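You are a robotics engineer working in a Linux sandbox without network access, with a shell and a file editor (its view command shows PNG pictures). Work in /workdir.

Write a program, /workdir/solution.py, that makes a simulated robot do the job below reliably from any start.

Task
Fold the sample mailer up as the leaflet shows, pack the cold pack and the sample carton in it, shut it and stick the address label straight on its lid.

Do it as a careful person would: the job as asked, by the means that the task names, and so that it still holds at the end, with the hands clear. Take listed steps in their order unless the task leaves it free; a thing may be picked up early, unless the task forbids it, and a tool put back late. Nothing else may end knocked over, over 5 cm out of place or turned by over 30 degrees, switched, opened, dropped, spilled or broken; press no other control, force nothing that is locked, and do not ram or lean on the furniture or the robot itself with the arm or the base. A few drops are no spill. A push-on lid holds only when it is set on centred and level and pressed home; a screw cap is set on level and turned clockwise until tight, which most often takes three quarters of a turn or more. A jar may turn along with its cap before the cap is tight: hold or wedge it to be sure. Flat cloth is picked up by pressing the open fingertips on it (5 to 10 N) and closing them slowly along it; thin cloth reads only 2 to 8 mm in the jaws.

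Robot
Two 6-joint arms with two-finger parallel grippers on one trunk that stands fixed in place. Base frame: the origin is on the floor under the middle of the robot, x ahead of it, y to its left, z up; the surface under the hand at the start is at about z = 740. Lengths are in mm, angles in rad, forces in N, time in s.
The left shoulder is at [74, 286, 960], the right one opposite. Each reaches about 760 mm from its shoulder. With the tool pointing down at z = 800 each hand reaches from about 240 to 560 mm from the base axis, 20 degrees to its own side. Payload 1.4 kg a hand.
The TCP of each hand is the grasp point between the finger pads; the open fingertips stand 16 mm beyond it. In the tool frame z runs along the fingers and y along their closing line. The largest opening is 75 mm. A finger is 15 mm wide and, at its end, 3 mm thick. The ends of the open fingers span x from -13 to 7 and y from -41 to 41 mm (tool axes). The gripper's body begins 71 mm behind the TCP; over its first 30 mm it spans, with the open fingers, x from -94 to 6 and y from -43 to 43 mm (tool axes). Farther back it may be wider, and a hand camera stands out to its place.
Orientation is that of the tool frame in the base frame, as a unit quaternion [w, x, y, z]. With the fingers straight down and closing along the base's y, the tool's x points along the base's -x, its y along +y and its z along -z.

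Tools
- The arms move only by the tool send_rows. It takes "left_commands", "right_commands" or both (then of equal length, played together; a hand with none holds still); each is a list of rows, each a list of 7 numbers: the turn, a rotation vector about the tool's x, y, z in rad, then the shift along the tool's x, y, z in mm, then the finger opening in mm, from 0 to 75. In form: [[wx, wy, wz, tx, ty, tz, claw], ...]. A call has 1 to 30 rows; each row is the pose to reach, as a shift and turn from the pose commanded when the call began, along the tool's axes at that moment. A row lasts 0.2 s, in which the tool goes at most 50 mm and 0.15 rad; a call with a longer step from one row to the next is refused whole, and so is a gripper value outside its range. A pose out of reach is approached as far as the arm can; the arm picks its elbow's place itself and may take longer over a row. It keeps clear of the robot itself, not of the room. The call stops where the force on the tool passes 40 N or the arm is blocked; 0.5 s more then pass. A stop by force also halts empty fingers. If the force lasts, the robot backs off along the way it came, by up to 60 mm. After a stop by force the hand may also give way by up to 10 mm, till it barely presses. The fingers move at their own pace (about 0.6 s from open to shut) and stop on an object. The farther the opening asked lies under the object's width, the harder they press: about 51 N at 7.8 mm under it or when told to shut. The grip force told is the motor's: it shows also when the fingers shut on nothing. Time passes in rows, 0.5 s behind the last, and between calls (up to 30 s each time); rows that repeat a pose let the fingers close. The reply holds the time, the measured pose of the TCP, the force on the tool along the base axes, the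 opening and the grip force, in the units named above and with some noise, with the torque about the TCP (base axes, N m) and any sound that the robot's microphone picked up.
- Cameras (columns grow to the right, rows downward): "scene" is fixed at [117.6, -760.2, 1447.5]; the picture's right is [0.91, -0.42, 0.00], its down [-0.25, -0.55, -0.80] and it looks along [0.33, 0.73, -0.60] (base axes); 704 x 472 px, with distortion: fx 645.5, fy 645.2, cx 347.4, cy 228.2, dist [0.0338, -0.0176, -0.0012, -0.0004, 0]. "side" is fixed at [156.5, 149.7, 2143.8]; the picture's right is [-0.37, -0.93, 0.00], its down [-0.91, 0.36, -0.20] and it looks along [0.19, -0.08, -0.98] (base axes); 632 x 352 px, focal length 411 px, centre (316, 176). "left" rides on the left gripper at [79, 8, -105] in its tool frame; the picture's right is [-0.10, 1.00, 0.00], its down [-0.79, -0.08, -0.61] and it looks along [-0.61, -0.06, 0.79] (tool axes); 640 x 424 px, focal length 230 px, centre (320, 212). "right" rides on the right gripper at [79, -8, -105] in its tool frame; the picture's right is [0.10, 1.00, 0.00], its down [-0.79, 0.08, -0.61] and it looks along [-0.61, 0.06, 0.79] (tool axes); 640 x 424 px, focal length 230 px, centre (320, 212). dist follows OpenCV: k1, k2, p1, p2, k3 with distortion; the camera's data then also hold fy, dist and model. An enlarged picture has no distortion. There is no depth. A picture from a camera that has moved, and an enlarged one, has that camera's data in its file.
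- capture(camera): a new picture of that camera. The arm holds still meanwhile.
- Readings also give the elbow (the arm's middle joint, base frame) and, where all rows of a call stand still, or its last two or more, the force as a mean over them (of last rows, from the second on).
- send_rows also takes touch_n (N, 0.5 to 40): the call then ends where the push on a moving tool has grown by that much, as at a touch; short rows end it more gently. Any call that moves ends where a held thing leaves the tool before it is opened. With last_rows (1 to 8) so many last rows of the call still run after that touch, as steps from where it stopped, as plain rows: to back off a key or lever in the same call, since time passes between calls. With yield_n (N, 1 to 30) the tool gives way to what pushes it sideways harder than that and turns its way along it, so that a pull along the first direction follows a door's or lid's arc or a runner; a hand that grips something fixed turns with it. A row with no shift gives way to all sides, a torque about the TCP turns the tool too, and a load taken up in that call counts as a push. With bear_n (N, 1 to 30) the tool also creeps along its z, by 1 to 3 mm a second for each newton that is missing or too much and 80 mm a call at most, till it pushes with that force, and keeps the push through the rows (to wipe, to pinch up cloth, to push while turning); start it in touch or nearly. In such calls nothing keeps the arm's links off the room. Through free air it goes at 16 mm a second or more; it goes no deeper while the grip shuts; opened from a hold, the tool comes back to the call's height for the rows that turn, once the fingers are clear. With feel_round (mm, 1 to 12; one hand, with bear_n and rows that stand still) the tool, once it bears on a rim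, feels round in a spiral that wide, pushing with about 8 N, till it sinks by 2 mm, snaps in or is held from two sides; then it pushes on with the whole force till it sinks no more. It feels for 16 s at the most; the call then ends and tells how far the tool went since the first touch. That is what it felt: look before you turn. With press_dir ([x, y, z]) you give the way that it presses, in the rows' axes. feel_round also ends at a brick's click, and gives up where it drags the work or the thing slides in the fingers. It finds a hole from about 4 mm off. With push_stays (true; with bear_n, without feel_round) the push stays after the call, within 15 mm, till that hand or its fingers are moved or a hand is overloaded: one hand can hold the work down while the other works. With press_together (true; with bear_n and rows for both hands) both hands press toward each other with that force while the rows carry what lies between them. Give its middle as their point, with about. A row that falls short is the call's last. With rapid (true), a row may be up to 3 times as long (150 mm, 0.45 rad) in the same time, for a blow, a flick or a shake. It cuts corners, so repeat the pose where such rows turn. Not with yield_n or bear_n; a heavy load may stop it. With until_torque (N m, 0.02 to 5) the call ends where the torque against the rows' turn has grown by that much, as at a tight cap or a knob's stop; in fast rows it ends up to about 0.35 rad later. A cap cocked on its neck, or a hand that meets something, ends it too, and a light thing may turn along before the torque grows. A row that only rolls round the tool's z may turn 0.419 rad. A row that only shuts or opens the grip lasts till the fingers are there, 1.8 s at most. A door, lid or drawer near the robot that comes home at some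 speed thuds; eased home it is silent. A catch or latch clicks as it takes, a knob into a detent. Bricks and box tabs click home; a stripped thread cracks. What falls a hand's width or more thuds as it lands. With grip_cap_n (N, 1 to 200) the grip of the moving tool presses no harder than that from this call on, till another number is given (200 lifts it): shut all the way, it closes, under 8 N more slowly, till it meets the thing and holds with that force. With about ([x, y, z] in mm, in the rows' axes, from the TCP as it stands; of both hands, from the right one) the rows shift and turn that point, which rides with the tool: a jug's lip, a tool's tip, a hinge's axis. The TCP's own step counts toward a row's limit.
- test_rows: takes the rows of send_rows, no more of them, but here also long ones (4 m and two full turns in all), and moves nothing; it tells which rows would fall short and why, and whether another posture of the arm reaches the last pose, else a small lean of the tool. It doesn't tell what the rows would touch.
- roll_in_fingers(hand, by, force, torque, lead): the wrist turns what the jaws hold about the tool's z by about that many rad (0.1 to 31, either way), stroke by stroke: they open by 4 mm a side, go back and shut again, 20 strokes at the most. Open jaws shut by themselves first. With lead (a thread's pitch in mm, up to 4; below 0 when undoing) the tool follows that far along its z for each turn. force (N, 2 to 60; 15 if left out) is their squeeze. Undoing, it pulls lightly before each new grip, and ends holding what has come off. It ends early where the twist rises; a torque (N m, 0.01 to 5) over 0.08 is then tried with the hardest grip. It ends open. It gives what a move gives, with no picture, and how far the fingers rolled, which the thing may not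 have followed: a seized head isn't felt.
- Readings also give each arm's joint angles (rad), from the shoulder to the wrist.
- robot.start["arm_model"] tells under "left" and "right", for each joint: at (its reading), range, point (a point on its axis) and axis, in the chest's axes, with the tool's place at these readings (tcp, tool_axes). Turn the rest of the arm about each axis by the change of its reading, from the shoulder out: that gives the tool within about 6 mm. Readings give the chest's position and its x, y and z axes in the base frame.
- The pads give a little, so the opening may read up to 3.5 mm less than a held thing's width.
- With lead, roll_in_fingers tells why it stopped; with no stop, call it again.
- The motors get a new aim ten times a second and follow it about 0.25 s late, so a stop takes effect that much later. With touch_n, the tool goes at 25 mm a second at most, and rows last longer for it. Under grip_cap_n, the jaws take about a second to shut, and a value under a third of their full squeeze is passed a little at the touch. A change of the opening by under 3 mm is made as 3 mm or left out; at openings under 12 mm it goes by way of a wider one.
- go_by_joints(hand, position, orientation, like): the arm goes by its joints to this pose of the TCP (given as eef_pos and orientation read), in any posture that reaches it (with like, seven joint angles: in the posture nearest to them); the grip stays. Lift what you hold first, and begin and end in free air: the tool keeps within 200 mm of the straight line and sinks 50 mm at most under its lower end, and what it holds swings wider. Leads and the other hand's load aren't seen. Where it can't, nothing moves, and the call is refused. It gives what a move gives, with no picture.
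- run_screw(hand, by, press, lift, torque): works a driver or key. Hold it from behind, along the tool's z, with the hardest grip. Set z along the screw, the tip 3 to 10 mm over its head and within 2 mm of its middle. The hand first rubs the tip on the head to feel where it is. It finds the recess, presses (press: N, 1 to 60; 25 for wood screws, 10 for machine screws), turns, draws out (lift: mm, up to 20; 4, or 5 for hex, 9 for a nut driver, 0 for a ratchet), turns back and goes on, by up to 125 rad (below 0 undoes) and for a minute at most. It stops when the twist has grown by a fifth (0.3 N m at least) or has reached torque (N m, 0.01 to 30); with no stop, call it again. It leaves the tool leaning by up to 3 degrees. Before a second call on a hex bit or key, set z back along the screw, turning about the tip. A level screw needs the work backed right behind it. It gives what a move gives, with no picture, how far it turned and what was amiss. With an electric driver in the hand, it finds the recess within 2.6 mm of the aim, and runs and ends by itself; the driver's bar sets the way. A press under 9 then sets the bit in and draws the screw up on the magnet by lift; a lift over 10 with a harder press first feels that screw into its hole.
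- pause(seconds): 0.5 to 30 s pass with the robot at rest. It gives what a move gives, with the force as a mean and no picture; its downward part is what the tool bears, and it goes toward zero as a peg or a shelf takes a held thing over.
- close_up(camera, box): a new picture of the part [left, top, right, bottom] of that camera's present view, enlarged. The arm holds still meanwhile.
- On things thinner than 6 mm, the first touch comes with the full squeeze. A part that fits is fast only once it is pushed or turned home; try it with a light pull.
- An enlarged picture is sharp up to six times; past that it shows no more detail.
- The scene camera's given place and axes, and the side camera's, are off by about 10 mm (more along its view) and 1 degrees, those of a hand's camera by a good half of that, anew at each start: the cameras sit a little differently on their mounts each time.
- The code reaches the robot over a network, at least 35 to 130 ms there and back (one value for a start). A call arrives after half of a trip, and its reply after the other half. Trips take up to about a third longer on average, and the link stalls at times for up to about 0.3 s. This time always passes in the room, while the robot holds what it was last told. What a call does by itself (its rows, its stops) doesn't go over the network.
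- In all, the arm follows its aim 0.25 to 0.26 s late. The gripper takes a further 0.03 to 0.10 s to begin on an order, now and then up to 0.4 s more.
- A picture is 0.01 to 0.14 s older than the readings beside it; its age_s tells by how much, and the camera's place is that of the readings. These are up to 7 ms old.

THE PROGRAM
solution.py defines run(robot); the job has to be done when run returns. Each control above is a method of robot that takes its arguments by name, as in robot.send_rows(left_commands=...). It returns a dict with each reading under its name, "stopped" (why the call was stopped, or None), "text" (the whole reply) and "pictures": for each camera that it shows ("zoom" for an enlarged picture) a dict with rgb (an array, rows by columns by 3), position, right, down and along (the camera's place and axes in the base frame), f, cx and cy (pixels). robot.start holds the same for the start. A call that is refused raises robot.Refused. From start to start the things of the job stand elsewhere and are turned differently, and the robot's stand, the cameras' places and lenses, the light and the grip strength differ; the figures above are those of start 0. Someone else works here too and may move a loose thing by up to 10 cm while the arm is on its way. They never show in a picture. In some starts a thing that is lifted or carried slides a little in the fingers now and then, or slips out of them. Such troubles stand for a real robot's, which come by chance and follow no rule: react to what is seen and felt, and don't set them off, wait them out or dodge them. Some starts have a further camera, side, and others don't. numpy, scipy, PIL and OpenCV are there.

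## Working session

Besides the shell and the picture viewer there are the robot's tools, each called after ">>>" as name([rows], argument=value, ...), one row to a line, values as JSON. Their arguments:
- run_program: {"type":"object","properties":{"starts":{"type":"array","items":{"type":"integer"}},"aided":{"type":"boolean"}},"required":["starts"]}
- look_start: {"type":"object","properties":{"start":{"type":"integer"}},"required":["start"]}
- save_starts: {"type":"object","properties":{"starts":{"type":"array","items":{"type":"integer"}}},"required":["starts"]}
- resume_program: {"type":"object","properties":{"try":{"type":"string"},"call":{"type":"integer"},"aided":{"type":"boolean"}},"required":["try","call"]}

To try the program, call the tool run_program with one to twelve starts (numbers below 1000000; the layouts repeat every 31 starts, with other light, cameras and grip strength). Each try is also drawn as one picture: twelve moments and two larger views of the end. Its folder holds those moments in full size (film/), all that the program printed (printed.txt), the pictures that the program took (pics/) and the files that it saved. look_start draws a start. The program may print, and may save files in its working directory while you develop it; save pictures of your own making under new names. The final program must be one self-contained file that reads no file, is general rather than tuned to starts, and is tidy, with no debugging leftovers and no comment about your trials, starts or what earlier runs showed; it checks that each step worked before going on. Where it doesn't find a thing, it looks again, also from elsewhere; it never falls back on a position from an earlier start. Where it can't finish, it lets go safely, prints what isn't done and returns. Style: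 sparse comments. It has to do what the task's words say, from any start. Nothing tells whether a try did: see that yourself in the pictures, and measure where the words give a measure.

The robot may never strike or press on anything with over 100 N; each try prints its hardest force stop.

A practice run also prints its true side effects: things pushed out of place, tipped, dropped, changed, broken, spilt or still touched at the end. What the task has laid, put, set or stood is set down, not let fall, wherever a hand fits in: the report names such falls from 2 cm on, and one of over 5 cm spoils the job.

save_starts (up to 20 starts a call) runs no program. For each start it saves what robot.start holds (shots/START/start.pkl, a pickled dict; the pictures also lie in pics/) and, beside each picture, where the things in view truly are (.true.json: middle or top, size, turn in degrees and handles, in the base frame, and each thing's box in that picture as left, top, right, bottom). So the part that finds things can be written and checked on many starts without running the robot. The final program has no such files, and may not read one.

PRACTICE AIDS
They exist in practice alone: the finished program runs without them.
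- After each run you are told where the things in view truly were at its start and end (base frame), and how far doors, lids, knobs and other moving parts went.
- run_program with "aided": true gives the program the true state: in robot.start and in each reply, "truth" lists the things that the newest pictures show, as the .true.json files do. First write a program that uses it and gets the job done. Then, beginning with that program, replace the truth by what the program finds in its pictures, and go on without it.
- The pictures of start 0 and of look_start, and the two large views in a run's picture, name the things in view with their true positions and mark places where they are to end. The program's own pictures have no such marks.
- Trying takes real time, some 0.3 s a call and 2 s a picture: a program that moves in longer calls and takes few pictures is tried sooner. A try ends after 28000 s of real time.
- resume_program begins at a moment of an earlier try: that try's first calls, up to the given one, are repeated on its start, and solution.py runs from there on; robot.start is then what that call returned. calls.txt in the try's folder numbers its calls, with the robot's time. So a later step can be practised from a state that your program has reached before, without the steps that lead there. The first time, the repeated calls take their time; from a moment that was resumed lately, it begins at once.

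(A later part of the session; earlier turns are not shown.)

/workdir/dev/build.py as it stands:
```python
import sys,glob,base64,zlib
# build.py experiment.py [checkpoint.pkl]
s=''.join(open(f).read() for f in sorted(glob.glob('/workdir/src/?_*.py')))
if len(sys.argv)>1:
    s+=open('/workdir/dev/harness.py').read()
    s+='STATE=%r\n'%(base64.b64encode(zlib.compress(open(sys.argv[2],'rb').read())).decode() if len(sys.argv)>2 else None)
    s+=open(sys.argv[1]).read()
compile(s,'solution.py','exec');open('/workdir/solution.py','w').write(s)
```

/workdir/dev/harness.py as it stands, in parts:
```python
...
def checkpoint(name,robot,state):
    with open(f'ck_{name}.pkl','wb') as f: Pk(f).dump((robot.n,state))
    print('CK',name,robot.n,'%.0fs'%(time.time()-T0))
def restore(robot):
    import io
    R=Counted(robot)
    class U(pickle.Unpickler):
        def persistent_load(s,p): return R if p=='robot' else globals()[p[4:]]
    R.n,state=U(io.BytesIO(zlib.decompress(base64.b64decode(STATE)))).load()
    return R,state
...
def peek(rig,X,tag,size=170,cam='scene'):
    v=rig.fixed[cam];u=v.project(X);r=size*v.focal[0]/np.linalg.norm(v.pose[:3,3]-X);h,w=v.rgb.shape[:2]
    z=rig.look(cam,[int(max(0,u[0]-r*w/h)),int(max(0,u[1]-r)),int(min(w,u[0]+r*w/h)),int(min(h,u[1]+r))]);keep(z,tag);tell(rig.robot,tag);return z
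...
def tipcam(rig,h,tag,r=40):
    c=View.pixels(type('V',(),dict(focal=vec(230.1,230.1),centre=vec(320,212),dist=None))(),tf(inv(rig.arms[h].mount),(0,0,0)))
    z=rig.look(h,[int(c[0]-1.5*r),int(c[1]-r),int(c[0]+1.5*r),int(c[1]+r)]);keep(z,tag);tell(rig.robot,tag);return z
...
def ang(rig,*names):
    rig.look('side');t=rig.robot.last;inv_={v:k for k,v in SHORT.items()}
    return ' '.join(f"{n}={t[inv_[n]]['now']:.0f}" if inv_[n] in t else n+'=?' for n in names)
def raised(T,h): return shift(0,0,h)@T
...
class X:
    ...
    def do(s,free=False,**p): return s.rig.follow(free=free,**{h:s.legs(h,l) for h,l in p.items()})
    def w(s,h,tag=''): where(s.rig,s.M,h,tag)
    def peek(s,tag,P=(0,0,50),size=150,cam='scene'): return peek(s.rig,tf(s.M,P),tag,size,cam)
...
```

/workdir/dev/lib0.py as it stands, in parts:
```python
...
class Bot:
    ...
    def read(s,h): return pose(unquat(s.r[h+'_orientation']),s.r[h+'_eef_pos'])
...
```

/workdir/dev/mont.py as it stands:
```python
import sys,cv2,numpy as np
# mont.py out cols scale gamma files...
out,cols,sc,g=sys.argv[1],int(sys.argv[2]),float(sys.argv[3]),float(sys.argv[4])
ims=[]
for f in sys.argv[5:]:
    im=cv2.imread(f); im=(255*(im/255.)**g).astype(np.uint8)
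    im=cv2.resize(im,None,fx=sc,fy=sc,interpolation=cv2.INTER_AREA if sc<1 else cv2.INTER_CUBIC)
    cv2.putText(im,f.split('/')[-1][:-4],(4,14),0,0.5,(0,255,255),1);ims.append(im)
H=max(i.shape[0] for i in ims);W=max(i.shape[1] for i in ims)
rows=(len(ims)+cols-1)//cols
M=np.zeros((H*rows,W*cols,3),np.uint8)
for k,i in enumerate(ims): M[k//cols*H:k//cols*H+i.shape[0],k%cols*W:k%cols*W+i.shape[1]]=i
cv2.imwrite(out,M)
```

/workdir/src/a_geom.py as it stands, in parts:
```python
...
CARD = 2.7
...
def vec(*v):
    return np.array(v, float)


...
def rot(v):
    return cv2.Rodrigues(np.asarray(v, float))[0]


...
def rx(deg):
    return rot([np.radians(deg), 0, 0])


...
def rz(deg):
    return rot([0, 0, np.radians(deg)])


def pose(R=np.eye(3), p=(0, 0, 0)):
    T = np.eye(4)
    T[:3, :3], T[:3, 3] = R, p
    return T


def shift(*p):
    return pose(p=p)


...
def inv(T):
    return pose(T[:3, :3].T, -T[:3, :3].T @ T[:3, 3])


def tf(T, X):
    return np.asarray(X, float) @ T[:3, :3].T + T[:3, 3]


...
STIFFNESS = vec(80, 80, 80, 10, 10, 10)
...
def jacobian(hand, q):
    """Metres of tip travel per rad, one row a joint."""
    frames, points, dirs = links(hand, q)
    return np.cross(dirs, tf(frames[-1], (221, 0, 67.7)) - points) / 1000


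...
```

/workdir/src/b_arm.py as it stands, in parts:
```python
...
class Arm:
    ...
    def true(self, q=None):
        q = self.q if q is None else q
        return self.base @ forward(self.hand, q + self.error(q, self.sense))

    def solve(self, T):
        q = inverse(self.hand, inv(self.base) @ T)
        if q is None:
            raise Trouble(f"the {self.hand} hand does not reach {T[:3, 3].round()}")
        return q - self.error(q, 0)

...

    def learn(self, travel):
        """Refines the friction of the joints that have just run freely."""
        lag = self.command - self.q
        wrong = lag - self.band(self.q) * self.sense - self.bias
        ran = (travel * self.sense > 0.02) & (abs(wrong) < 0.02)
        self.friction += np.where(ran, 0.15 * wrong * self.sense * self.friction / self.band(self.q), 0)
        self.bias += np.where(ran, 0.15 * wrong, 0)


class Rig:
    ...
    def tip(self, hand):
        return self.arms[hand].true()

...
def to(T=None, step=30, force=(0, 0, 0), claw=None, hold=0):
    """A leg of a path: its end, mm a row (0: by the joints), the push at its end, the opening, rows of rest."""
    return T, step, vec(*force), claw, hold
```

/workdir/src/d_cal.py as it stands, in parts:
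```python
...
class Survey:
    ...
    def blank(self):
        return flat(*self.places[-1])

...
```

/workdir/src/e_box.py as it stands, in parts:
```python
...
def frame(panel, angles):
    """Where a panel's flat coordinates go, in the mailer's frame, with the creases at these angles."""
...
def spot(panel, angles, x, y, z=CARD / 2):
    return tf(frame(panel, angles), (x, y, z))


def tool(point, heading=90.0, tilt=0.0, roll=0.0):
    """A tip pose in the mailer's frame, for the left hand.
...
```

```bash
cd /workdir; cat > dev/e12.py <<'E'
def run(robot):
    robot,(rig,sv)=restore(robot)
    x=X(rig,sv.blank());H=tool((-45,-35,CARD),25,45,-90)
    x.do(right=[to(raised(H,15),20),to(H,4),to(H,force=(0,0,-14),hold=1)])
    checkpoint('hold',robot,(rig,sv))
    B=lambda k:frame('back',{'back':k})
    W=lambda k,px,py=124.5,z=0,tilt=5:pose(rx(15+.6*k)@tool((0,0,0),0,tilt,180)[:3,:3],tf(B(k),(px,py,z)))
    F=lambda k:B(k)[:3,:3]@vec(8,-2,0)
    x.do(free=True,left=[to(W(0,-128,133,80),0),to(W(0,-128,133,15),20),to(W(0,-128,133,-1.5),5)])
    x.do(left=[to(W(0,-100,z=-1.5),5,(0,0,-1)),to(force=F(0)+vec(0,0,-1),hold=1)]);x.w('left','in');tipcam(rig,'left','in')
    x.do(left=[to(W(k,-100),3,F(k)) for k in(10,20)]);x.w('left','20');x.peek('20')
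    x.do(left=[to(W(k,-100),3,F(k)) for k in(30,40,50)]);x.w('left','50');x.peek('50')
    x.do(left=[to(),to(W(50,-130,133),8),to(W(20,-150,140,30),15,hold=2)]);x.peek('free')
    checkpoint('bw',robot,(rig,sv))
E
python3 dev/build.py dev/e12.py runs/019_start16/ck_placed.pkl; python3 dev/dry.py
```

```text
dry run done; rows 76
```

>>> resume_program(try="019_start16", call=47, aided=true)

```text
start 16: the program ran to its end; ended at 145 s after 10 calls; force stops 0; side effects: parcel is still touched; picture: runs/020_start16/film.png
truly, at the start (base frame, mm): sample mailer middle [441.0, 112.0, 741.0], turned -89.0 degrees; cold pack middle [543.0, 429.0, 749.0], turned 109.0 degrees; sample mailer inside top [445.0, 112.0, 743.0], turned -89.0 degrees; sample carton middle [361.0, 412.0, 749.0], turned 177.0 degrees; address label middle [485.0, -301.0, 816.0], turned -54.0 degrees; sample mailer right front ear middle [355.0, -1.0, 741.0], turned to -0.0 degrees (shut 90.0, open 0.0); sample mailer left front ear middle [349.0, 221.0, 741.0], turned to -0.0 degrees (shut 90.0, open 0.0); sample mailer left inner wall middle [437.0, 301.0, 741.0], turned to 0.0 degrees (shut 90.0, open 0.0); sample mailer left wall top middle [437.0, 267.0, 741.0], turned to 0.0 degrees (shut 90.0, open 0.0); sample mailer left outer wall middle [438.0, 232.0, 741.0], turned to -0.0 degrees (shut 90.0, open 0.0); sample mailer front wall middle [351.0, 110.0, 741.0], turned to 0.0 degrees (shut 90.0, open 0.0); sample mailer right wall top middle [445.0, -43.0, 741.0], turned to 0.0 degrees (shut 90.0, open 0.0); sample mailer right outer wall middle [444.0, -8.0, 741.0], turned to -0.0 degrees (shut 90.0, open 0.0); sample mailer right inner wall middle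 [446.0, -77.0, 741.0], turned to 0.0 degrees (shut 90.0, open 0.0); sample mailer left back ear middle [528.0, 225.0, 741.0], turned to 0.0 degrees (shut 90.0, open 0.0); sample mailer right back ear middle [533.0, 3.0, 741.0], turned to 0.0 degrees (shut 90.0, open 0.0)
truly, at the end (base frame, mm): sample mailer middle [392.0, 24.0, 741.0], turned -88.0 degrees; cold pack middle [543.0, 429.0, 749.0], turned 109.0 degrees; sample mailer inside top [396.0, 24.0, 743.0], turned -88.0 degrees; sample carton middle [361.0, 412.0, 749.0], turned 177.0 degrees; address label middle [485.0, -301.0, 816.0], turned -54.0 degrees; sample mailer right front ear middle [305.0, -90.0, 742.0], turned to 0.0 degrees (shut 90.0, open 0.0); sample mailer right outer wall middle [395.0, -96.0, 741.0], turned to 0.0 degrees (shut 90.0, open 0.0); sample mailer front wall middle [301.0, 22.0, 742.0], turned to 0.0 degrees (shut 90.0, open 0.0); sample mailer left back ear middle [478.0, 138.0, 742.0], turned to 0.0 degrees (shut 90.0, open 0.0); sample mailer right wall top middle [396.0, -131.0, 742.0], turned to 0.0 degrees (shut 90.0, open 0.0); sample mailer left lid wing middle [569.0, 129.0, 742.0], turned to 0.0 degrees (shut 90.0, open 0.0); sample mailer left wall top middle [387.0, 179.0, 742.0], turned to 0.0 degrees (shut 90.0, open 0.0); sample mailer right inner wall middle [397.0, -165.0, 742.0], turned to 0.0 degrees (shut 90.0, open 0.0); sample mailer left outer wall middle [388.0, 144.0, 742.0], turned to 0.0 degrees (shut 90.0, open 0.0); sample mailer right back ear middle [484.0, -84.0, 742.0], turned to 0.0 degrees (shut 90.0, open 0.0); sample mailer left inner wall middle [386.0, 213.0, 742.0], turned to 0.0 degrees (shut 90.0, open 0.0)
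truly, parts that move: sample mailer right front ear turns from 90 (shut) to 0 (open) degrees: -0 at the start, -0 to -0 on the way, 0 at the end; sample mailer left front ear turns from 90 (shut) to 0 (open) degrees: -0 at the start, -0 to -0 on the way, 0 at the end; sample mailer left inner wall turns from 90 (shut) to 0 (open) degrees: 0 at the start, 0 to 0 on the way, 0 at the end; sample mailer left wall top turns from 90 (shut) to 0 (open) degrees: 0 at the start, 0 to 0 on the way, 0 at the end; sample mailer left outer wall turns from 90 (shut) to 0 (open) degrees: -0 at the start, -0 to -0 on the way, 0 at the end; sample mailer front wall turns from 90 (shut) to 0 (open) degrees: 0 at the start, 0 to 0 on the way, 0 at the end; sample mailer right wall top turns from 90 (shut) to 0 (open) degrees: 0 at the start, 0 to 0 on the way, 0 at the end; sample mailer right outer wall turns from 90 (shut) to 0 (open) degrees: -0 at the start, -0 to -0 on the way, 0 at the end
CK hold 48 41s
  in left goal [-100.   124.5   -1.5] is [-57.5 107.5   6.5] F [ 0.3  3.  -0.8] gap 0.0
in ([391.0, 24.0, 741.0], -88.0, 0) FW=0 BW=-0 RFE=0 LBE=-0 RBE=0 LO=0 RO=0 RT=0 RI=0 LID=0 LW=0
  20 left goal [-100.   121.    22.5] is [-57.4  97.8  23.5] F [ 0.7  1.7 -2.2] gap 0.0
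20 ([391.0, 24.0, 741.0], -88.0, 0) FW=0 BW=-0 RFE=0 LBE=0 LO=0 LT=0 RO=0 RT=0 RI=0 LID=0 LW=0
  50 left goal [-100.   102.1   50.7] is [-60.6  77.8  46.5] F [ 0.9  1.4 -0.6] gap 0.0
50 ([391.0, 24.0, 741.0], -88.0, 0) FW=0 BW=-0 RFE=0 LBE=0 RBE=0 LO=0 LT=0 RO=0 RT=0 RI=0 LW=0
free ([392.0, 24.0, 741.0], -88.0, 0) FW=0 RFE=0 LBE=0 RBE=0 LO=0 LT=0 LI=0 RO=0 RT=0 RI=0 LW=0
CK bw 57 66s
```

```bash
cd /workdir; python3 dev/mont.py tmp/a.png 3 0.7 0.6 runs/020_start16/v0[0-1]*.jpg runs/019_start16/v01*.jpg
```

```text
(no output)
```

View /workdir/tmp/a.png

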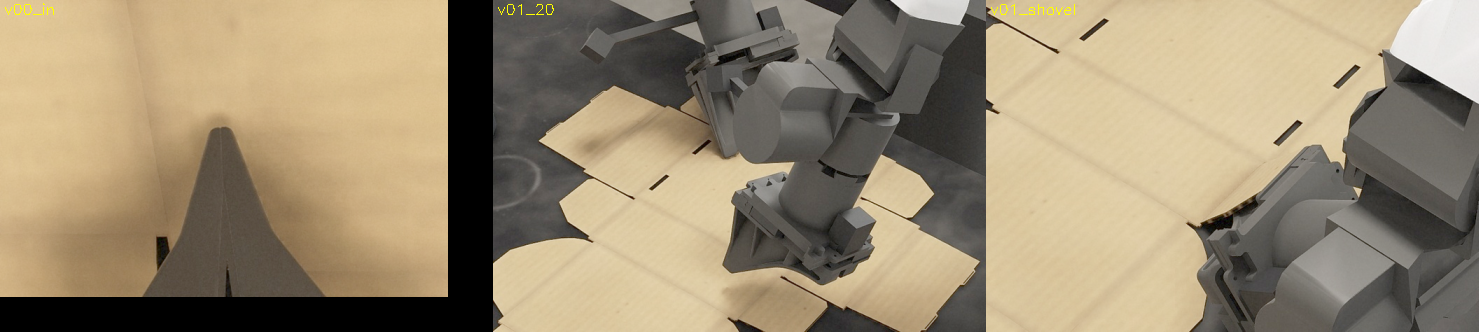

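```bash
cd /workdir; cat > dev/e12.py <<'E'
def run(robot):
    robot,(rig,sv)=restore(robot)
    x=X(rig,sv.blank())
    B=lambda k:frame('back',{'back':k})
    W=lambda k,px,py=124.5,z=0,tilt=0:pose(rx(.9*k)@tool((0,0,0),0,tilt,180)[:3,:3],tf(B(k),(px,py,z)))
    F=lambda k:B(k)[:3,:3]@vec(7,-1,0)
    D=vec(0,0,-3)
    x.do(free=True,left=[to(W(0,-128,133,80),0),to(W(0,-128,133,15),20),to(W(0,-128,133,-1),5),to(force=D)]);x.w('left','down')
    x.do(left=[to(W(0,-112,127,z=-1),5,D+(1.5,0,0)),to(W(0,-99,z=-1),4,D+(1.5,0,0),hold=1)]);x.w('left','near')
    x.do(left=[to(force=F(0)+D,hold=1)]);x.w('left','in');tipcam(rig,'left','in')
    x.do(left=[to(force=F(0))]+[to(W(k,-99),3,F(k)) for k in(10,20)]);x.w('left','20');x.peek('20')
    x.do(left=[to(W(k,-99),3,F(k)) for k in(30,40,50)]);x.w('left','50');x.peek('50')
    x.do(left=[to(),to(W(50,-130,133),8),to(W(20,-150,140,30),15,hold=2)]);x.peek('free')
    checkpoint('bw',robot,(rig,sv))
E
python3 dev/build.py dev/e12.py runs/020_start16/ck_hold.pkl; python3 dev/dry.py
```

```text
dry run done; rows 77
```

>>> resume_program(try="020_start16", call=48, aided=true)

```text
start 16: the program ran to its end; ended at 149 s after 10 calls; force stops 0; side effects: parcel is still touched; picture: runs/021_start16/film.png
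truly, at the start (base frame, mm): sample mailer middle [441.0, 112.0, 741.0], turned -89.0 degrees; cold pack middle [543.0, 429.0, 749.0], turned 109.0 degrees; sample mailer inside top [445.0, 112.0, 743.0], turned -89.0 degrees; sample carton middle [361.0, 412.0, 749.0], turned 177.0 degrees; address label middle [485.0, -301.0, 816.0], turned -54.0 degrees; sample mailer right front ear middle [355.0, -1.0, 741.0], turned to -0.0 degrees (shut 90.0, open 0.0); sample mailer left front ear middle [349.0, 221.0, 741.0], turned to -0.0 degrees (shut 90.0, open 0.0); sample mailer left inner wall middle [437.0, 301.0, 741.0], turned to 0.0 degrees (shut 90.0, open 0.0); sample mailer left wall top middle [437.0, 267.0, 741.0], turned to 0.0 degrees (shut 90.0, open 0.0); sample mailer left outer wall middle [438.0, 232.0, 741.0], turned to -0.0 degrees (shut 90.0, open 0.0); sample mailer front wall middle [351.0, 110.0, 741.0], turned to 0.0 degrees (shut 90.0, open 0.0); sample mailer right wall top middle [445.0, -43.0, 741.0], turned to 0.0 degrees (shut 90.0, open 0.0); sample mailer right outer wall middle [444.0, -8.0, 741.0], turned to -0.0 degrees (shut 90.0, open 0.0); sample mailer right inner wall middle [446.0, -77.0, 741.0], turned to 0.0 degrees (shut 90.0, open 0.0); sample mailer left back ear middle [528.0, 225.0, 741.0], turned to 0.0 degrees (shut 90.0, open 0.0); sample mailer right back ear middle [533.0, 3.0, 741.0], turned to 0.0 degrees (shut 90.0, open 0.0)
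truly, at the end (base frame, mm): sample mailer middle [394.0, 23.0, 741.0], turned -90.0 degrees; cold pack middle [543.0, 429.0, 749.0], turned 109.0 degrees; sample mailer inside top [398.0, 23.0, 743.0], turned -90.0 degrees; sample carton middle [361.0, 412.0, 749.0], turned 177.0 degrees; address label middle [485.0, -301.0, 816.0], turned -54.0 degrees; sample mailer right front ear middle [305.0, -89.0, 742.0], turned to 0.0 degrees (shut 90.0, open 0.0); sample mailer right outer wall middle [394.0, -97.0, 742.0], turned to 0.0 degrees (shut 90.0, open 0.0); sample mailer front wall middle [303.0, 22.0, 742.0], turned to 0.2 degrees (shut 90.0, open 0.0); sample mailer left back ear middle [482.0, 134.0, 742.0], turned to -0.0 degrees (shut 90.0, open 0.0); sample mailer right wall top middle [394.0, -132.0, 742.0], turned to 0.0 degrees (shut 90.0, open 0.0); sample mailer left lid wing middle [573.0, 124.0, 742.0], turned to 0.6 degrees (shut 90.0, open 0.0); sample mailer left wall top middle [393.0, 178.0, 742.0], turned to 0.0 degrees (shut 90.0, open 0.0); sample mailer left outer wall middle [393.0, 143.0, 742.0], turned to 0.0 degrees (shut 90.0, open 0.0); sample mailer left inner wall middle [393.0, 212.0, 742.0], turned to 0.0 degrees (shut 90.0, open 0.0); sample mailer right inner wall middle [394.0, -166.0, 742.0], turned to 0.0 degrees (shut 90.0, open 0.0); sample mailer right back ear middle [483.0, -88.0, 742.0], turned to 0.0 degrees (shut 90.0, open 0.0)
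truly, parts that move: sample mailer right front ear turns from 90 (shut) to 0 (open) degrees: -0 at the start, -0 to -0 on the way, 0 at the end; sample mailer left front ear turns from 90 (shut) to 0 (open) degrees: -0 at the start, -0 to -0 on the way, -0 at the end; sample mailer left inner wall turns from 90 (shut) to 0 (open) degrees: 0 at the start, 0 to 0 on the way, 0 at the end; sample mailer left wall top turns from 90 (shut) to 0 (open) degrees: 0 at the start, 0 to 0 on the way, 0 at the end; sample mailer left outer wall turns from 90 (shut) to 0 (open) degrees: -0 at the start, -0 to -0 on the way, 0 at the end; sample mailer front wall turns from 90 (shut) to 0 (open) degrees: 0 at the start, 0 to 0.2 on the way, 0.2 at the end; sample mailer right wall top turns from 90 (shut) to 0 (open) degrees: 0 at the start, 0 to 0 on the way, 0 at the end; sample mailer right outer wall turns from 90 (shut) to 0 (open) degrees: -0 at the start, -0 to -0 on the way, 0 at the end
  down left goal [-128.  133.   -1.] is [-130.9  132.3   -2.5] F [-1.2  1.   7.7] gap 0.0
  near left goal [-99.  124.5  -1. ] is [-102.5  123.3   -1.9] F [-3.2 -2.6  5.2] gap 0.0
  in left goal [-99.  124.5  -1. ] is [-89.3 121.9  -1.7] F [-6.5 -1.5  4.9] gap 0.0
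in ([392.0, 24.0, 741.0], -88.0, 0) FW=0 BW=-0 RFE=0 LBE=0 LO=0 LT=0 RO=0 RT=0 RI=0 LID=0 LW=0
  20 left goal [-99.  121.   22.5] is [-61.2 108.5  26.4] F [ 1.8  3.  -1.5] gap 0.0
20 ([393.0, 23.0, 741.0], -90.0, 0) FW=0 BW=0 RFE=0 LBE=-0 RBE=0 LO=0 RO=0 RT=0 RI=0 LID=-0 LW=1
  50 left goal [-99.  102.1  50.7] is [-62.1  87.3  50.3] F [ 0.1  1.  -0.9] gap 0.0
50 ([393.0, 23.0, 741.0], -90.0, 0) FW=0 BW=0 RFE=0 LBE=-0 RBE=0 LO=0 LT=0 RO=0 RT=0 RI=0 LW=1
free ([394.0, 23.0, 741.0], -90.0, 0) FW=0 RFE=0 LBE=-0 RBE=0 LO=0 LT=0 LI=0 RO=0 RT=0 RI=0 LW=1
CK bw 58 34s
```

```bash
cd /workdir; cat > dev/e13.py <<'E'
def run(robot):
    robot,(rig,sv)=restore(robot)
    x=X(rig,sv.blank())
    S=lambda th,px,z,e,py=102:tool(spot('back',{'back':th},px,py,z),0,90-e,90)
    def w(t): print(t,tf(inv(x.M),rig.tip('left')[:3,3]),x.M[:3,:3].T@rig.reply['left_wrist_force'],ang(rig,'BW','LBE','LID','LW'))
    x.do(free=True,left=[to(S(0,-170,40,32),0),to(S(0,-160,0,32),8)])
    x.do(left=[to(S(0,-93,0,32),8,hold=1)]);w('in')
    for k in(10,20,30,40):
        x.do(left=[to(S(k,-93,0,32-k/5),3,hold=1)]);w(k)
    x.peek('shovel',(-80,80,20),100)
    x.do(left=[to(S(45,-68,-4,25),5,hold=1)]);w('under')
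    x.do(left=[to(S(k,-68,-3,25),6) for k in range(55,121,10)]);w('115');x.peek('bw115')
    checkpoint('bw',robot,(rig,sv))
E
python3 dev/build.py dev/e13.py runs/019_start16/ck_ear.pkl; python3 dev/dry.py
```

```text
dry run done; rows 62
```

>>> resume_program(try="019_start16", call=52, aided=true)

```text
start 16: the program ran to its end; ended at 158 s after 17 calls; force stops 0; side effects: parcel is still touched; parcel left back ear is still touched; picture: runs/022_start16/film.png
truly, at the start (base frame, mm): sample mailer middle [441.0, 112.0, 741.0], turned -89.0 degrees; cold pack middle [543.0, 429.0, 749.0], turned 109.0 degrees; sample mailer inside top [445.0, 112.0, 743.0], turned -89.0 degrees; sample carton middle [361.0, 412.0, 749.0], turned 177.0 degrees; address label middle [485.0, -301.0, 816.0], turned -54.0 degrees; sample mailer right front ear middle [355.0, -1.0, 741.0], turned to -0.0 degrees (shut 90.0, open 0.0); sample mailer left front ear middle [349.0, 221.0, 741.0], turned to -0.0 degrees (shut 90.0, open 0.0); sample mailer left inner wall middle [437.0, 301.0, 741.0], turned to 0.0 degrees (shut 90.0, open 0.0); sample mailer left wall top middle [437.0, 267.0, 741.0], turned to 0.0 degrees (shut 90.0, open 0.0); sample mailer left outer wall middle [438.0, 232.0, 741.0], turned to -0.0 degrees (shut 90.0, open 0.0); sample mailer front wall middle [351.0, 110.0, 741.0], turned to 0.0 degrees (shut 90.0, open 0.0); sample mailer right wall top middle [445.0, -43.0, 741.0], turned to 0.0 degrees (shut 90.0, open 0.0); sample mailer right outer wall middle [444.0, -8.0, 741.0], turned to -0.0 degrees (shut 90.0, open 0.0); sample mailer right inner wall middle [446.0, -77.0, 741.0], turned to 0.0 degrees (shut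 90.0, open 0.0); sample mailer left back ear middle [528.0, 225.0, 741.0], turned to 0.0 degrees (shut 90.0, open 0.0); sample mailer right back ear middle [533.0, 3.0, 741.0], turned to 0.0 degrees (shut 90.0, open 0.0)
truly, at the end (base frame, mm): sample mailer middle [394.0, 23.0, 741.0], turned -90.0 degrees; cold pack middle [543.0, 429.0, 749.0], turned 109.0 degrees; sample mailer inside top [398.0, 23.0, 743.0], turned -90.0 degrees; sample carton middle [361.0, 412.0, 749.0], turned 177.0 degrees; address label middle [485.0, -301.0, 816.0], turned -54.0 degrees; sample mailer left back ear middle [483.0, 110.0, 768.0], turned to 83.9 degrees (shut 90.0, open 0.0); sample mailer left outer wall middle [394.0, 143.0, 742.0], turned to 0.0 degrees (shut 90.0, open 0.0); sample mailer right front ear middle [305.0, -89.0, 742.0], turned to 0.0 degrees (shut 90.0, open 0.0); sample mailer right outer wall middle [394.0, -97.0, 742.0], turned to 0.0 degrees (shut 90.0, open 0.0); sample mailer front wall middle [304.0, 23.0, 742.0], turned to 0.0 degrees (shut 90.0, open 0.0); sample mailer left wall top middle [394.0, 177.0, 742.0], turned to 0.0 degrees (shut 90.0, open 0.0); sample mailer right wall top middle [394.0, -132.0, 742.0], turned to 0.0 degrees (shut 90.0, open 0.0); sample mailer back wall middle [484.0, 23.0, 742.0], turned to 0.0 degrees (shut 90.0, open 0.0); sample mailer left inner wall middle [394.0, 212.0, 742.0], turned to 0.0 degrees (shut 90.0, open 0.0); sample mailer left front ear middle [305.0, 134.0, 742.0], turned to 0.0 degrees (shut 90.0, open 0.0); sample mailer right inner wall middle [394.0, -167.0, 742.0], turned to 0.0 degrees (shut 90.0, open 0.0)
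truly, parts that move: sample mailer right front ear turns from 90 (shut) to 0 (open) degrees: -0 at the start, -0 to -0 on the way, 0 at the end; sample mailer left front ear turns from 90 (shut) to 0 (open) degrees: -0 at the start, -0 to -0 on the way, 0 at the end; sample mailer left inner wall turns from 90 (shut) to 0 (open) degrees: 0 at the start, 0 to 0 on the way, 0 at the end; sample mailer left wall top turns from 90 (shut) to 0 (open) degrees: 0 at the start, 0 to 0 on the way, 0 at the end; sample mailer left outer wall turns from 90 (shut) to 0 (open) degrees: -0 at the start, -0 to -0 on the way, 0 at the end; sample mailer front wall turns from 90 (shut) to 0 (open) degrees: 0 at the start, 0 to 0 on the way, 0 at the end; sample mailer right wall top turns from 90 (shut) to 0 (open) degrees: 0 at the start, 0 to 0 on the way, 0 at the end; sample mailer right outer wall turns from 90 (shut) to 0 (open) degrees: -0 at the start, -0 to -0 on the way, 0 at the end
in [-101.9  104.1    0.1] [-2.1  3.2 -0.2] BW=-0 LBE=35 LID=? LW=0
10 [-99.3 101.1   1.2] [-0.4  2.7 -2.1] BW=-0 LBE=37 LID=? LW=0
20 [-97.7  99.5   5.7] [-1.4  2.5 -2.2] BW=-0 LBE=41 LID=? LW=0
30 [-96.9  98.3   8.7] [-1.9  2.4 -3.1] BW=0 LBE=42 LID=? LW=0
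40 [-99.1  93.9  10. ] [-1.8  3.2 -2.6] BW=1 LBE=41 LID=? LW=0
shovel ([393.0, 23.0, 742.0], -89.0, 0) FW=0 BW=1 RFE=0 LBE=41 LO=-0 LT=0 LI=0 RO=0 RT=0 RI=0 LW=0
under [-73.6  96.1  21.3] [-1.9  2.7 -0.5] BW=0 LBE=113 LID=-0 LW=0
115 [-71.4  45.2  35.1] [-0.8  2.5 -1.3] BW=0 LBE=84 LID=? LW=?
bw115 ([394.0, 23.0, 741.0], -90.0, 0) FW=0 BW=0 LFE=0 RFE=0 LBE=84 LO=0 LT=0 LI=0 RO=0 RT=0 RI=0
CK bw 69 50s
```

```bash
cd /workdir; python3 - <<'E'
s=open('src/b_arm.py').read()
s=s.replace('''    def learn(self, travel):''','''    def shortfall(self):
        """The force that would still be needed to bring the tip to its goal."""
        J = jacobian(self.hand, self.q)
        give = 1000 * J.T @ (J / STIFFNESS[:, None])
        return np.linalg.solve(give + 1.5 * np.eye(3), (self.goal - self.true())[:3, 3])

    def learn(self, travel):''')
open('src/b_arm.py','w').write(s)
E
cat >> dev/harness.py <<'E'
def moment(length,angle): return 0.03*length*min(abs(angle),7+.42*abs(angle))
def sweep(x,h,chunks,extra=None,names=(),step=5):
    """chunks: lists of (pose, panel rotation, normal force)"""
    extra=np.zeros(3) if extra is None else extra;S=vec(1 if h=='left' else -1,1,1)
    for c in chunks:
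        x.do(**{h:[to(T,step,R@(extra+(0,0,f)),claw=cl[0] if cl else None) for T,R,f,*cl in c]})
        a=x.rig.arms[h];R=c[-1][1];d=R.T@(S*(x.M[:3,:3].T@a.shortfall()));lag=R.T@(S*(x.M[:3,:3].T@(a.goal-a.true())[:3,3]))
        print('  at',c[-1][0][:3,3].round(),'lag',lag.round(),'F',extra+(0,0,c[-1][2]),ang(x.rig,*names) if names else '')
        extra=np.clip(extra+.8*d,(-3,-3,-c[-1][2]),(3,3,6))
    return extra
def walk(x,h,panel,px,py,heading,end,push=8,pitch=0,lift=0,roll=90,names=()):
    a=lambda k:{panel:k};d=rz(heading)[:,0];R0=tool((0,0,0),heading,4,roll)[:3,:3];R0=rot(np.radians(pitch)*d*(1 if roll>0 else -1))@R0
    P=lambda k,out=0,up=0:pose(R0,spot(panel,a(k),px-out*d[0],py-out*d[1],0)+vec(0,0,up+lift*k/end))@shift(-7*min(1,pitch/5),0,0)
    F=lambda k:push*frame(panel,a(k))[:3,:3]@d;D=vec(0,0,-2.5)
    x.do(free=True,**{h:[to(P(0,16,90),0,claw=0),to(P(0,16,15),20),to(P(0,16,-1),5),to(force=D)]})
    x.do(**{h:[to(P(0,2,-1),4,D+1.2*d),to(force=D+3*d),to(force=F(0)+D,hold=1)]});x.w(h,'in')
    x.do(**{h:[to(force=F(0))]+[to(P(k,2),3,F(k)+frame(panel,a(k))[:3,2]*push/6*min(1,k/20)) for k in range(10,end+1,10)]});x.w(h,'walk '+ang(x.rig,*names))
    x.do(**{h:[to(P(end,8),8),to(P(end,22),10),to(P(end/2,28),20)]});print('  rest',ang(x.rig,*names))
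E
cat > dev/e14.py <<'E'
def run(robot):
    robot,(rig,sv)=restore(robot)
    x=X(rig,sv.blank());H=tool((-15,15,CARD),55,45,-90)
    x.do(right=[to(raised(H,60),0),to(raised(H,15),20),to(H,4),to(H,force=(0,0,-10)),to(H,force=(0,0,-20),hold=1)])
    checkpoint('hold',robot,(rig,sv))
    walk(x,'left','left wing',-131.8,182,0,40,9,28,15,names=('BW','LID','LW'))
    checkpoint('wing',robot,(rig,sv))
    S=lambda th,px,py,z,e:tool(spot('back',{'back':th},px,py,z),10,90-e,90)
    W=lambda th,px,py,z,e:(S(th,px,py,z,e),frame('back',{'back':th})[:3,:3],(moment(176,th)+35*np.cos(np.radians(th)))/(py-59)*(th>0))
    x.do(free=True,left=[to(S(0,-160,165,40,34),0),to(S(0,-150,165,1,34),8)])
    n=('BW','LID','LW','LBE')
    e=sweep(x,'left',[[W(0,-95,160,1,34)],[W(10,-85,155,-2,32)],[W(20,-65,145,-4,28)]],names=n);x.peek('under')
    e=sweep(x,'left',[[W(30,-60,130,-4,26),W(40,-58,118,-4,25)]]+[[W(k,-58,112,-4,25),W(k+12,-58,112,-4,25)] for k in(50,74,98)],e,names=n);x.peek('110')
    x.do(right=[to(force=(0,0,-8)),to(),to(raised(H,12),10),to(tool((-110,-30,25),45,45,-90),25),to(tool((-180,-30,50),50,35,-70),25),to(tool((-220,-20,120),70,20,-40),30)])
    e=sweep(x,'left',[[W(k,-58,112,-4,el),W(k+12,-58,112,-4,el)] for k,el in((120,27),(142,32),(162,37))]+[[W(176,-58,112,-4,38)]],e,names=n);x.peek('175')
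    x.do(left=[to(*W(k,-58,112,-4,el)[:1],10,W(k,-58,112,-4,el)[1][:,2]*f) for k,el,f in((160,35,5),(140,30,4),(120,26,2.5),(100,25,1),(80,25,0),(60,25,0))]+[to(S(60,-170,112,-4,25),20),to(raised(S(60,-200,112,-4,25),80),30,hold=3)]);x.peek('free');print(ang(rig,*n))
    checkpoint('bw',robot,(rig,sv))
E
python3 dev/build.py dev/e14.py runs/019_start16/ck_placed.pkl; python3 dev/dry.py
```

```text
dry run done; rows 195
```

```bash
cd /workdir && ls -la . src dev runs | head -120 && wc -l src/*.py dev/*.py
```

```text
.:
total 1608
drwxr-xr-x  9 agent agent    4096 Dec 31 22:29 .
drwxr-xr-x 22 root  root     4096 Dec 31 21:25 ..
drwxr-xr-x  2 agent agent    4096 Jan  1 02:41 dev
drwxr-xr-x  2 agent agent    4096 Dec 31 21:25 pics
drwxr-xr-x 25 agent agent    4096 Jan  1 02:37 runs
drwxr-xr-x 33 agent agent    4096 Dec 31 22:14 shots
-rw-r--r--  1 agent agent 1606728 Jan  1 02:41 solution.py
drwxr-xr-x  2 agent agent    4096 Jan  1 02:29 src
drwxr-xr-x  3 agent agent    4096 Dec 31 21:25 start0
drwxr-xr-x  3 agent agent    4096 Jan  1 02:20 tmp

dev:
total 208
drwxr-xr-x 2 agent agent  4096 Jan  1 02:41 .
drwxr-xr-x 9 agent agent  4096 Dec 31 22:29 ..
-rw-r--r-- 1 agent agent   884 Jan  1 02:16 beam.py
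-rw-r--r-- 1 agent agent  1957 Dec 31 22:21 bot0.py
-rw-r--r-- 1 agent agent   441 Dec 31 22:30 build.py
-rw-r--r-- 1 agent agent 56013 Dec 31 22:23 cal16.pkl
-rw-r--r-- 1 agent agent  1806 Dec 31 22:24 calfit.py
-rw-r--r-- 1 agent agent  2617 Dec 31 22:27 calfit2.py
-rw-r--r-- 1 agent agent  1218 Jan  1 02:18 chk.py
-rw-r--r-- 1 agent agent  2370 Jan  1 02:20 dry.py
-rw-r--r-- 1 agent agent  2087 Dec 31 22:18 e1.py
-rw-r--r-- 1 agent agent   995 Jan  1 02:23 e10.py
-rw-r--r-- 1 agent agent  1283 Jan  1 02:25 e11.py
-rw-r--r-- 1 agent agent   909 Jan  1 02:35 e12.py
-rw-r--r-- 1 agent agent   710 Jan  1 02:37 e13.py
-rw-r--r-- 1 agent agent  1596 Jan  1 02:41 e14.py
-rw-r--r-- 1 agent agent  1193 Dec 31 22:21 e2.py
-rw-r--r-- 1 agent agent  1453 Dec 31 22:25 e3.py
-rw-r--r-- 1 agent agent  1199 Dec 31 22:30 e4.py
-rw-r--r-- 1 agent agent  2152 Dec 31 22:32 e5.py
-rw-r--r-- 1 agent agent  1301 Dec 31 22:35 e6.py
-rw-r--r-- 1 agent agent  1400 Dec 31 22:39 e7.py
-rw-r--r-- 1 agent agent  1509 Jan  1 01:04 e8.py
-rw-r--r-- 1 agent agent  3202 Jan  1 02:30 e9.py
-rw-r--r-- 1 agent agent   990 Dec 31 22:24 fr.py
-rw-r--r-- 1 agent agent  5491 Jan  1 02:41 harness.py
-rw-r--r-- 1 agent agent  1734 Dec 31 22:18 kin.py
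-rw-r--r-- 1 agent agent   762 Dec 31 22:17 kin0.py
-rw-r--r-- 1 agent agent  1644 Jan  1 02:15 lay.py
-rw-r--r-- 1 agent agent  7072 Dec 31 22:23 lib0.py
-rw-r--r-- 1 agent agent   661 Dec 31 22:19 mont.py
-rw-r--r-- 1 agent agent  2179 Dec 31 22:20 outline.py
-rw-r--r-- 1 agent agent   834 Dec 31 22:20 rect.py
-rw-r--r-- 1 agent agent   611 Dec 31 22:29 t_find.py
-rw-r--r-- 1 agent agent  1468 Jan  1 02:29 t_push.py
-rw-r--r-- 1 agent agent   890 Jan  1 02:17 tri.py
-rw-r--r-- 1 agent agent  3381 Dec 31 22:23 vis0.py

runs:
total 100
drwxr-xr-x 25 agent agent 4096 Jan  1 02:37 .
drwxr-xr-x  9 agent agent 4096 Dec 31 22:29 ..
drwxr-xr-x  4 agent agent 4096 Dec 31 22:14 003_start0
drwxr-xr-x  4 agent agent 4096 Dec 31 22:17 004_start16
drwxr-xr-x  4 agent agent 4096 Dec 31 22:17 005_start16
drwxr-xr-x  4 agent agent 4096 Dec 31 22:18 006_start16
drwxr-xr-x  4 agent agent 4096 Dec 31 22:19 007_start16
drwxr-xr-x  4 agent agent 4096 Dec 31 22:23 008_start16
drwxr-xr-x  4 agent agent 4096 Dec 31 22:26 009_start16
drwxr-xr-x  4 agent agent 4096 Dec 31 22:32 010_start16
drwxr-xr-x  4 agent agent 4096 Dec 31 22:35 011_start16
drwxr-xr-x  4 agent agent 4096 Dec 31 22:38 012_start16
drwxr-xr-x  4 agent agent 4096 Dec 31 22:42 013_start16
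drwxr-xr-x  4 agent agent 4096 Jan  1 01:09 014_start16
drwxr-xr-x  3 agent agent 4096 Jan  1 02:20 015_start16
drwxr-xr-x  4 agent agent 4096 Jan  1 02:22 016_start16
drwxr-xr-x  4 agent agent 4096 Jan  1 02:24 017_start16
drwxr-xr-x  4 agent agent 4096 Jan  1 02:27 018_start22
drwxr-xr-x  4 agent agent 4096 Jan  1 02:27 018_start25
drwxr-xr-x  4 agent agent 4096 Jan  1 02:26 018_start5
drwxr-xr-x  4 agent agent 4096 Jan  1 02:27 018_start7
drwxr-xr-x  4 agent agent 4096 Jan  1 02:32 019_start16
drwxr-xr-x  4 agent agent 4096 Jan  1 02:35 020_start16
drwxr-xr-x  4 agent agent 4096 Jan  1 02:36 021_start16
drwxr-xr-x  4 agent agent 4096 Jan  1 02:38 022_start16

src:
total 56
drwxr-xr-x 2 agent agent 4096 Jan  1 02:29 .
drwxr-xr-x 9 agent agent 4096 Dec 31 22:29 ..
-rw-r--r-- 1 agent agent 5374 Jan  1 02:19 a_geom.py
-rw-r--r-- 1 agent agent 8046 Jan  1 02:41 b_arm.py
-rw-r--r-- 1 agent agent 8687 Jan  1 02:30 c_vis.py
-rw-r--r-- 1 agent agent 4472 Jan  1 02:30 d_cal.py
-rw-r--r-- 1 agent agent 3507 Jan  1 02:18 e_box.py
-rw-r--r-- 1 agent agent 7778 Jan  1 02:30 f_room.py
  184 src/a_geom.py
  175 src/b_arm.py
  168 src/c_vis.py
   93 src/d_cal.py
   71 src/e_box.py
  147 src/f_room.py
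   14 dev/beam.py
   35 dev/bot0.py
    8 dev/build.py
   30 dev/calfit.py
   40 dev/calfit2.py
   18 dev/chk.py
   37 dev/dry.py
   37 dev/e1.py
   13 dev/e10.py
   20 dev/e11.py
   14 dev/e12.py
   13 dev/e13.py
   17 dev/e14.py
   21 dev/e2.py
   26 dev/e3.py
   19 dev/e4.py
   30 dev/e5.py
   20 dev/e6.py
   18 dev/e7.py
   19 dev/e8.py
   41 dev/e9.py
   19 dev/fr.py
   82 dev/harness.py
   40 dev/kin.py
   16 dev/kin0.py
   26 dev/lay.py
  124 dev/lib0.py
   13 dev/mont.py
   36 dev/outline.py
   15 dev/rect.py
   10 dev/t_find.py
   26 dev/t_push.py
   12 dev/tri.py
   49 dev/vis0.py
 1796 total
```

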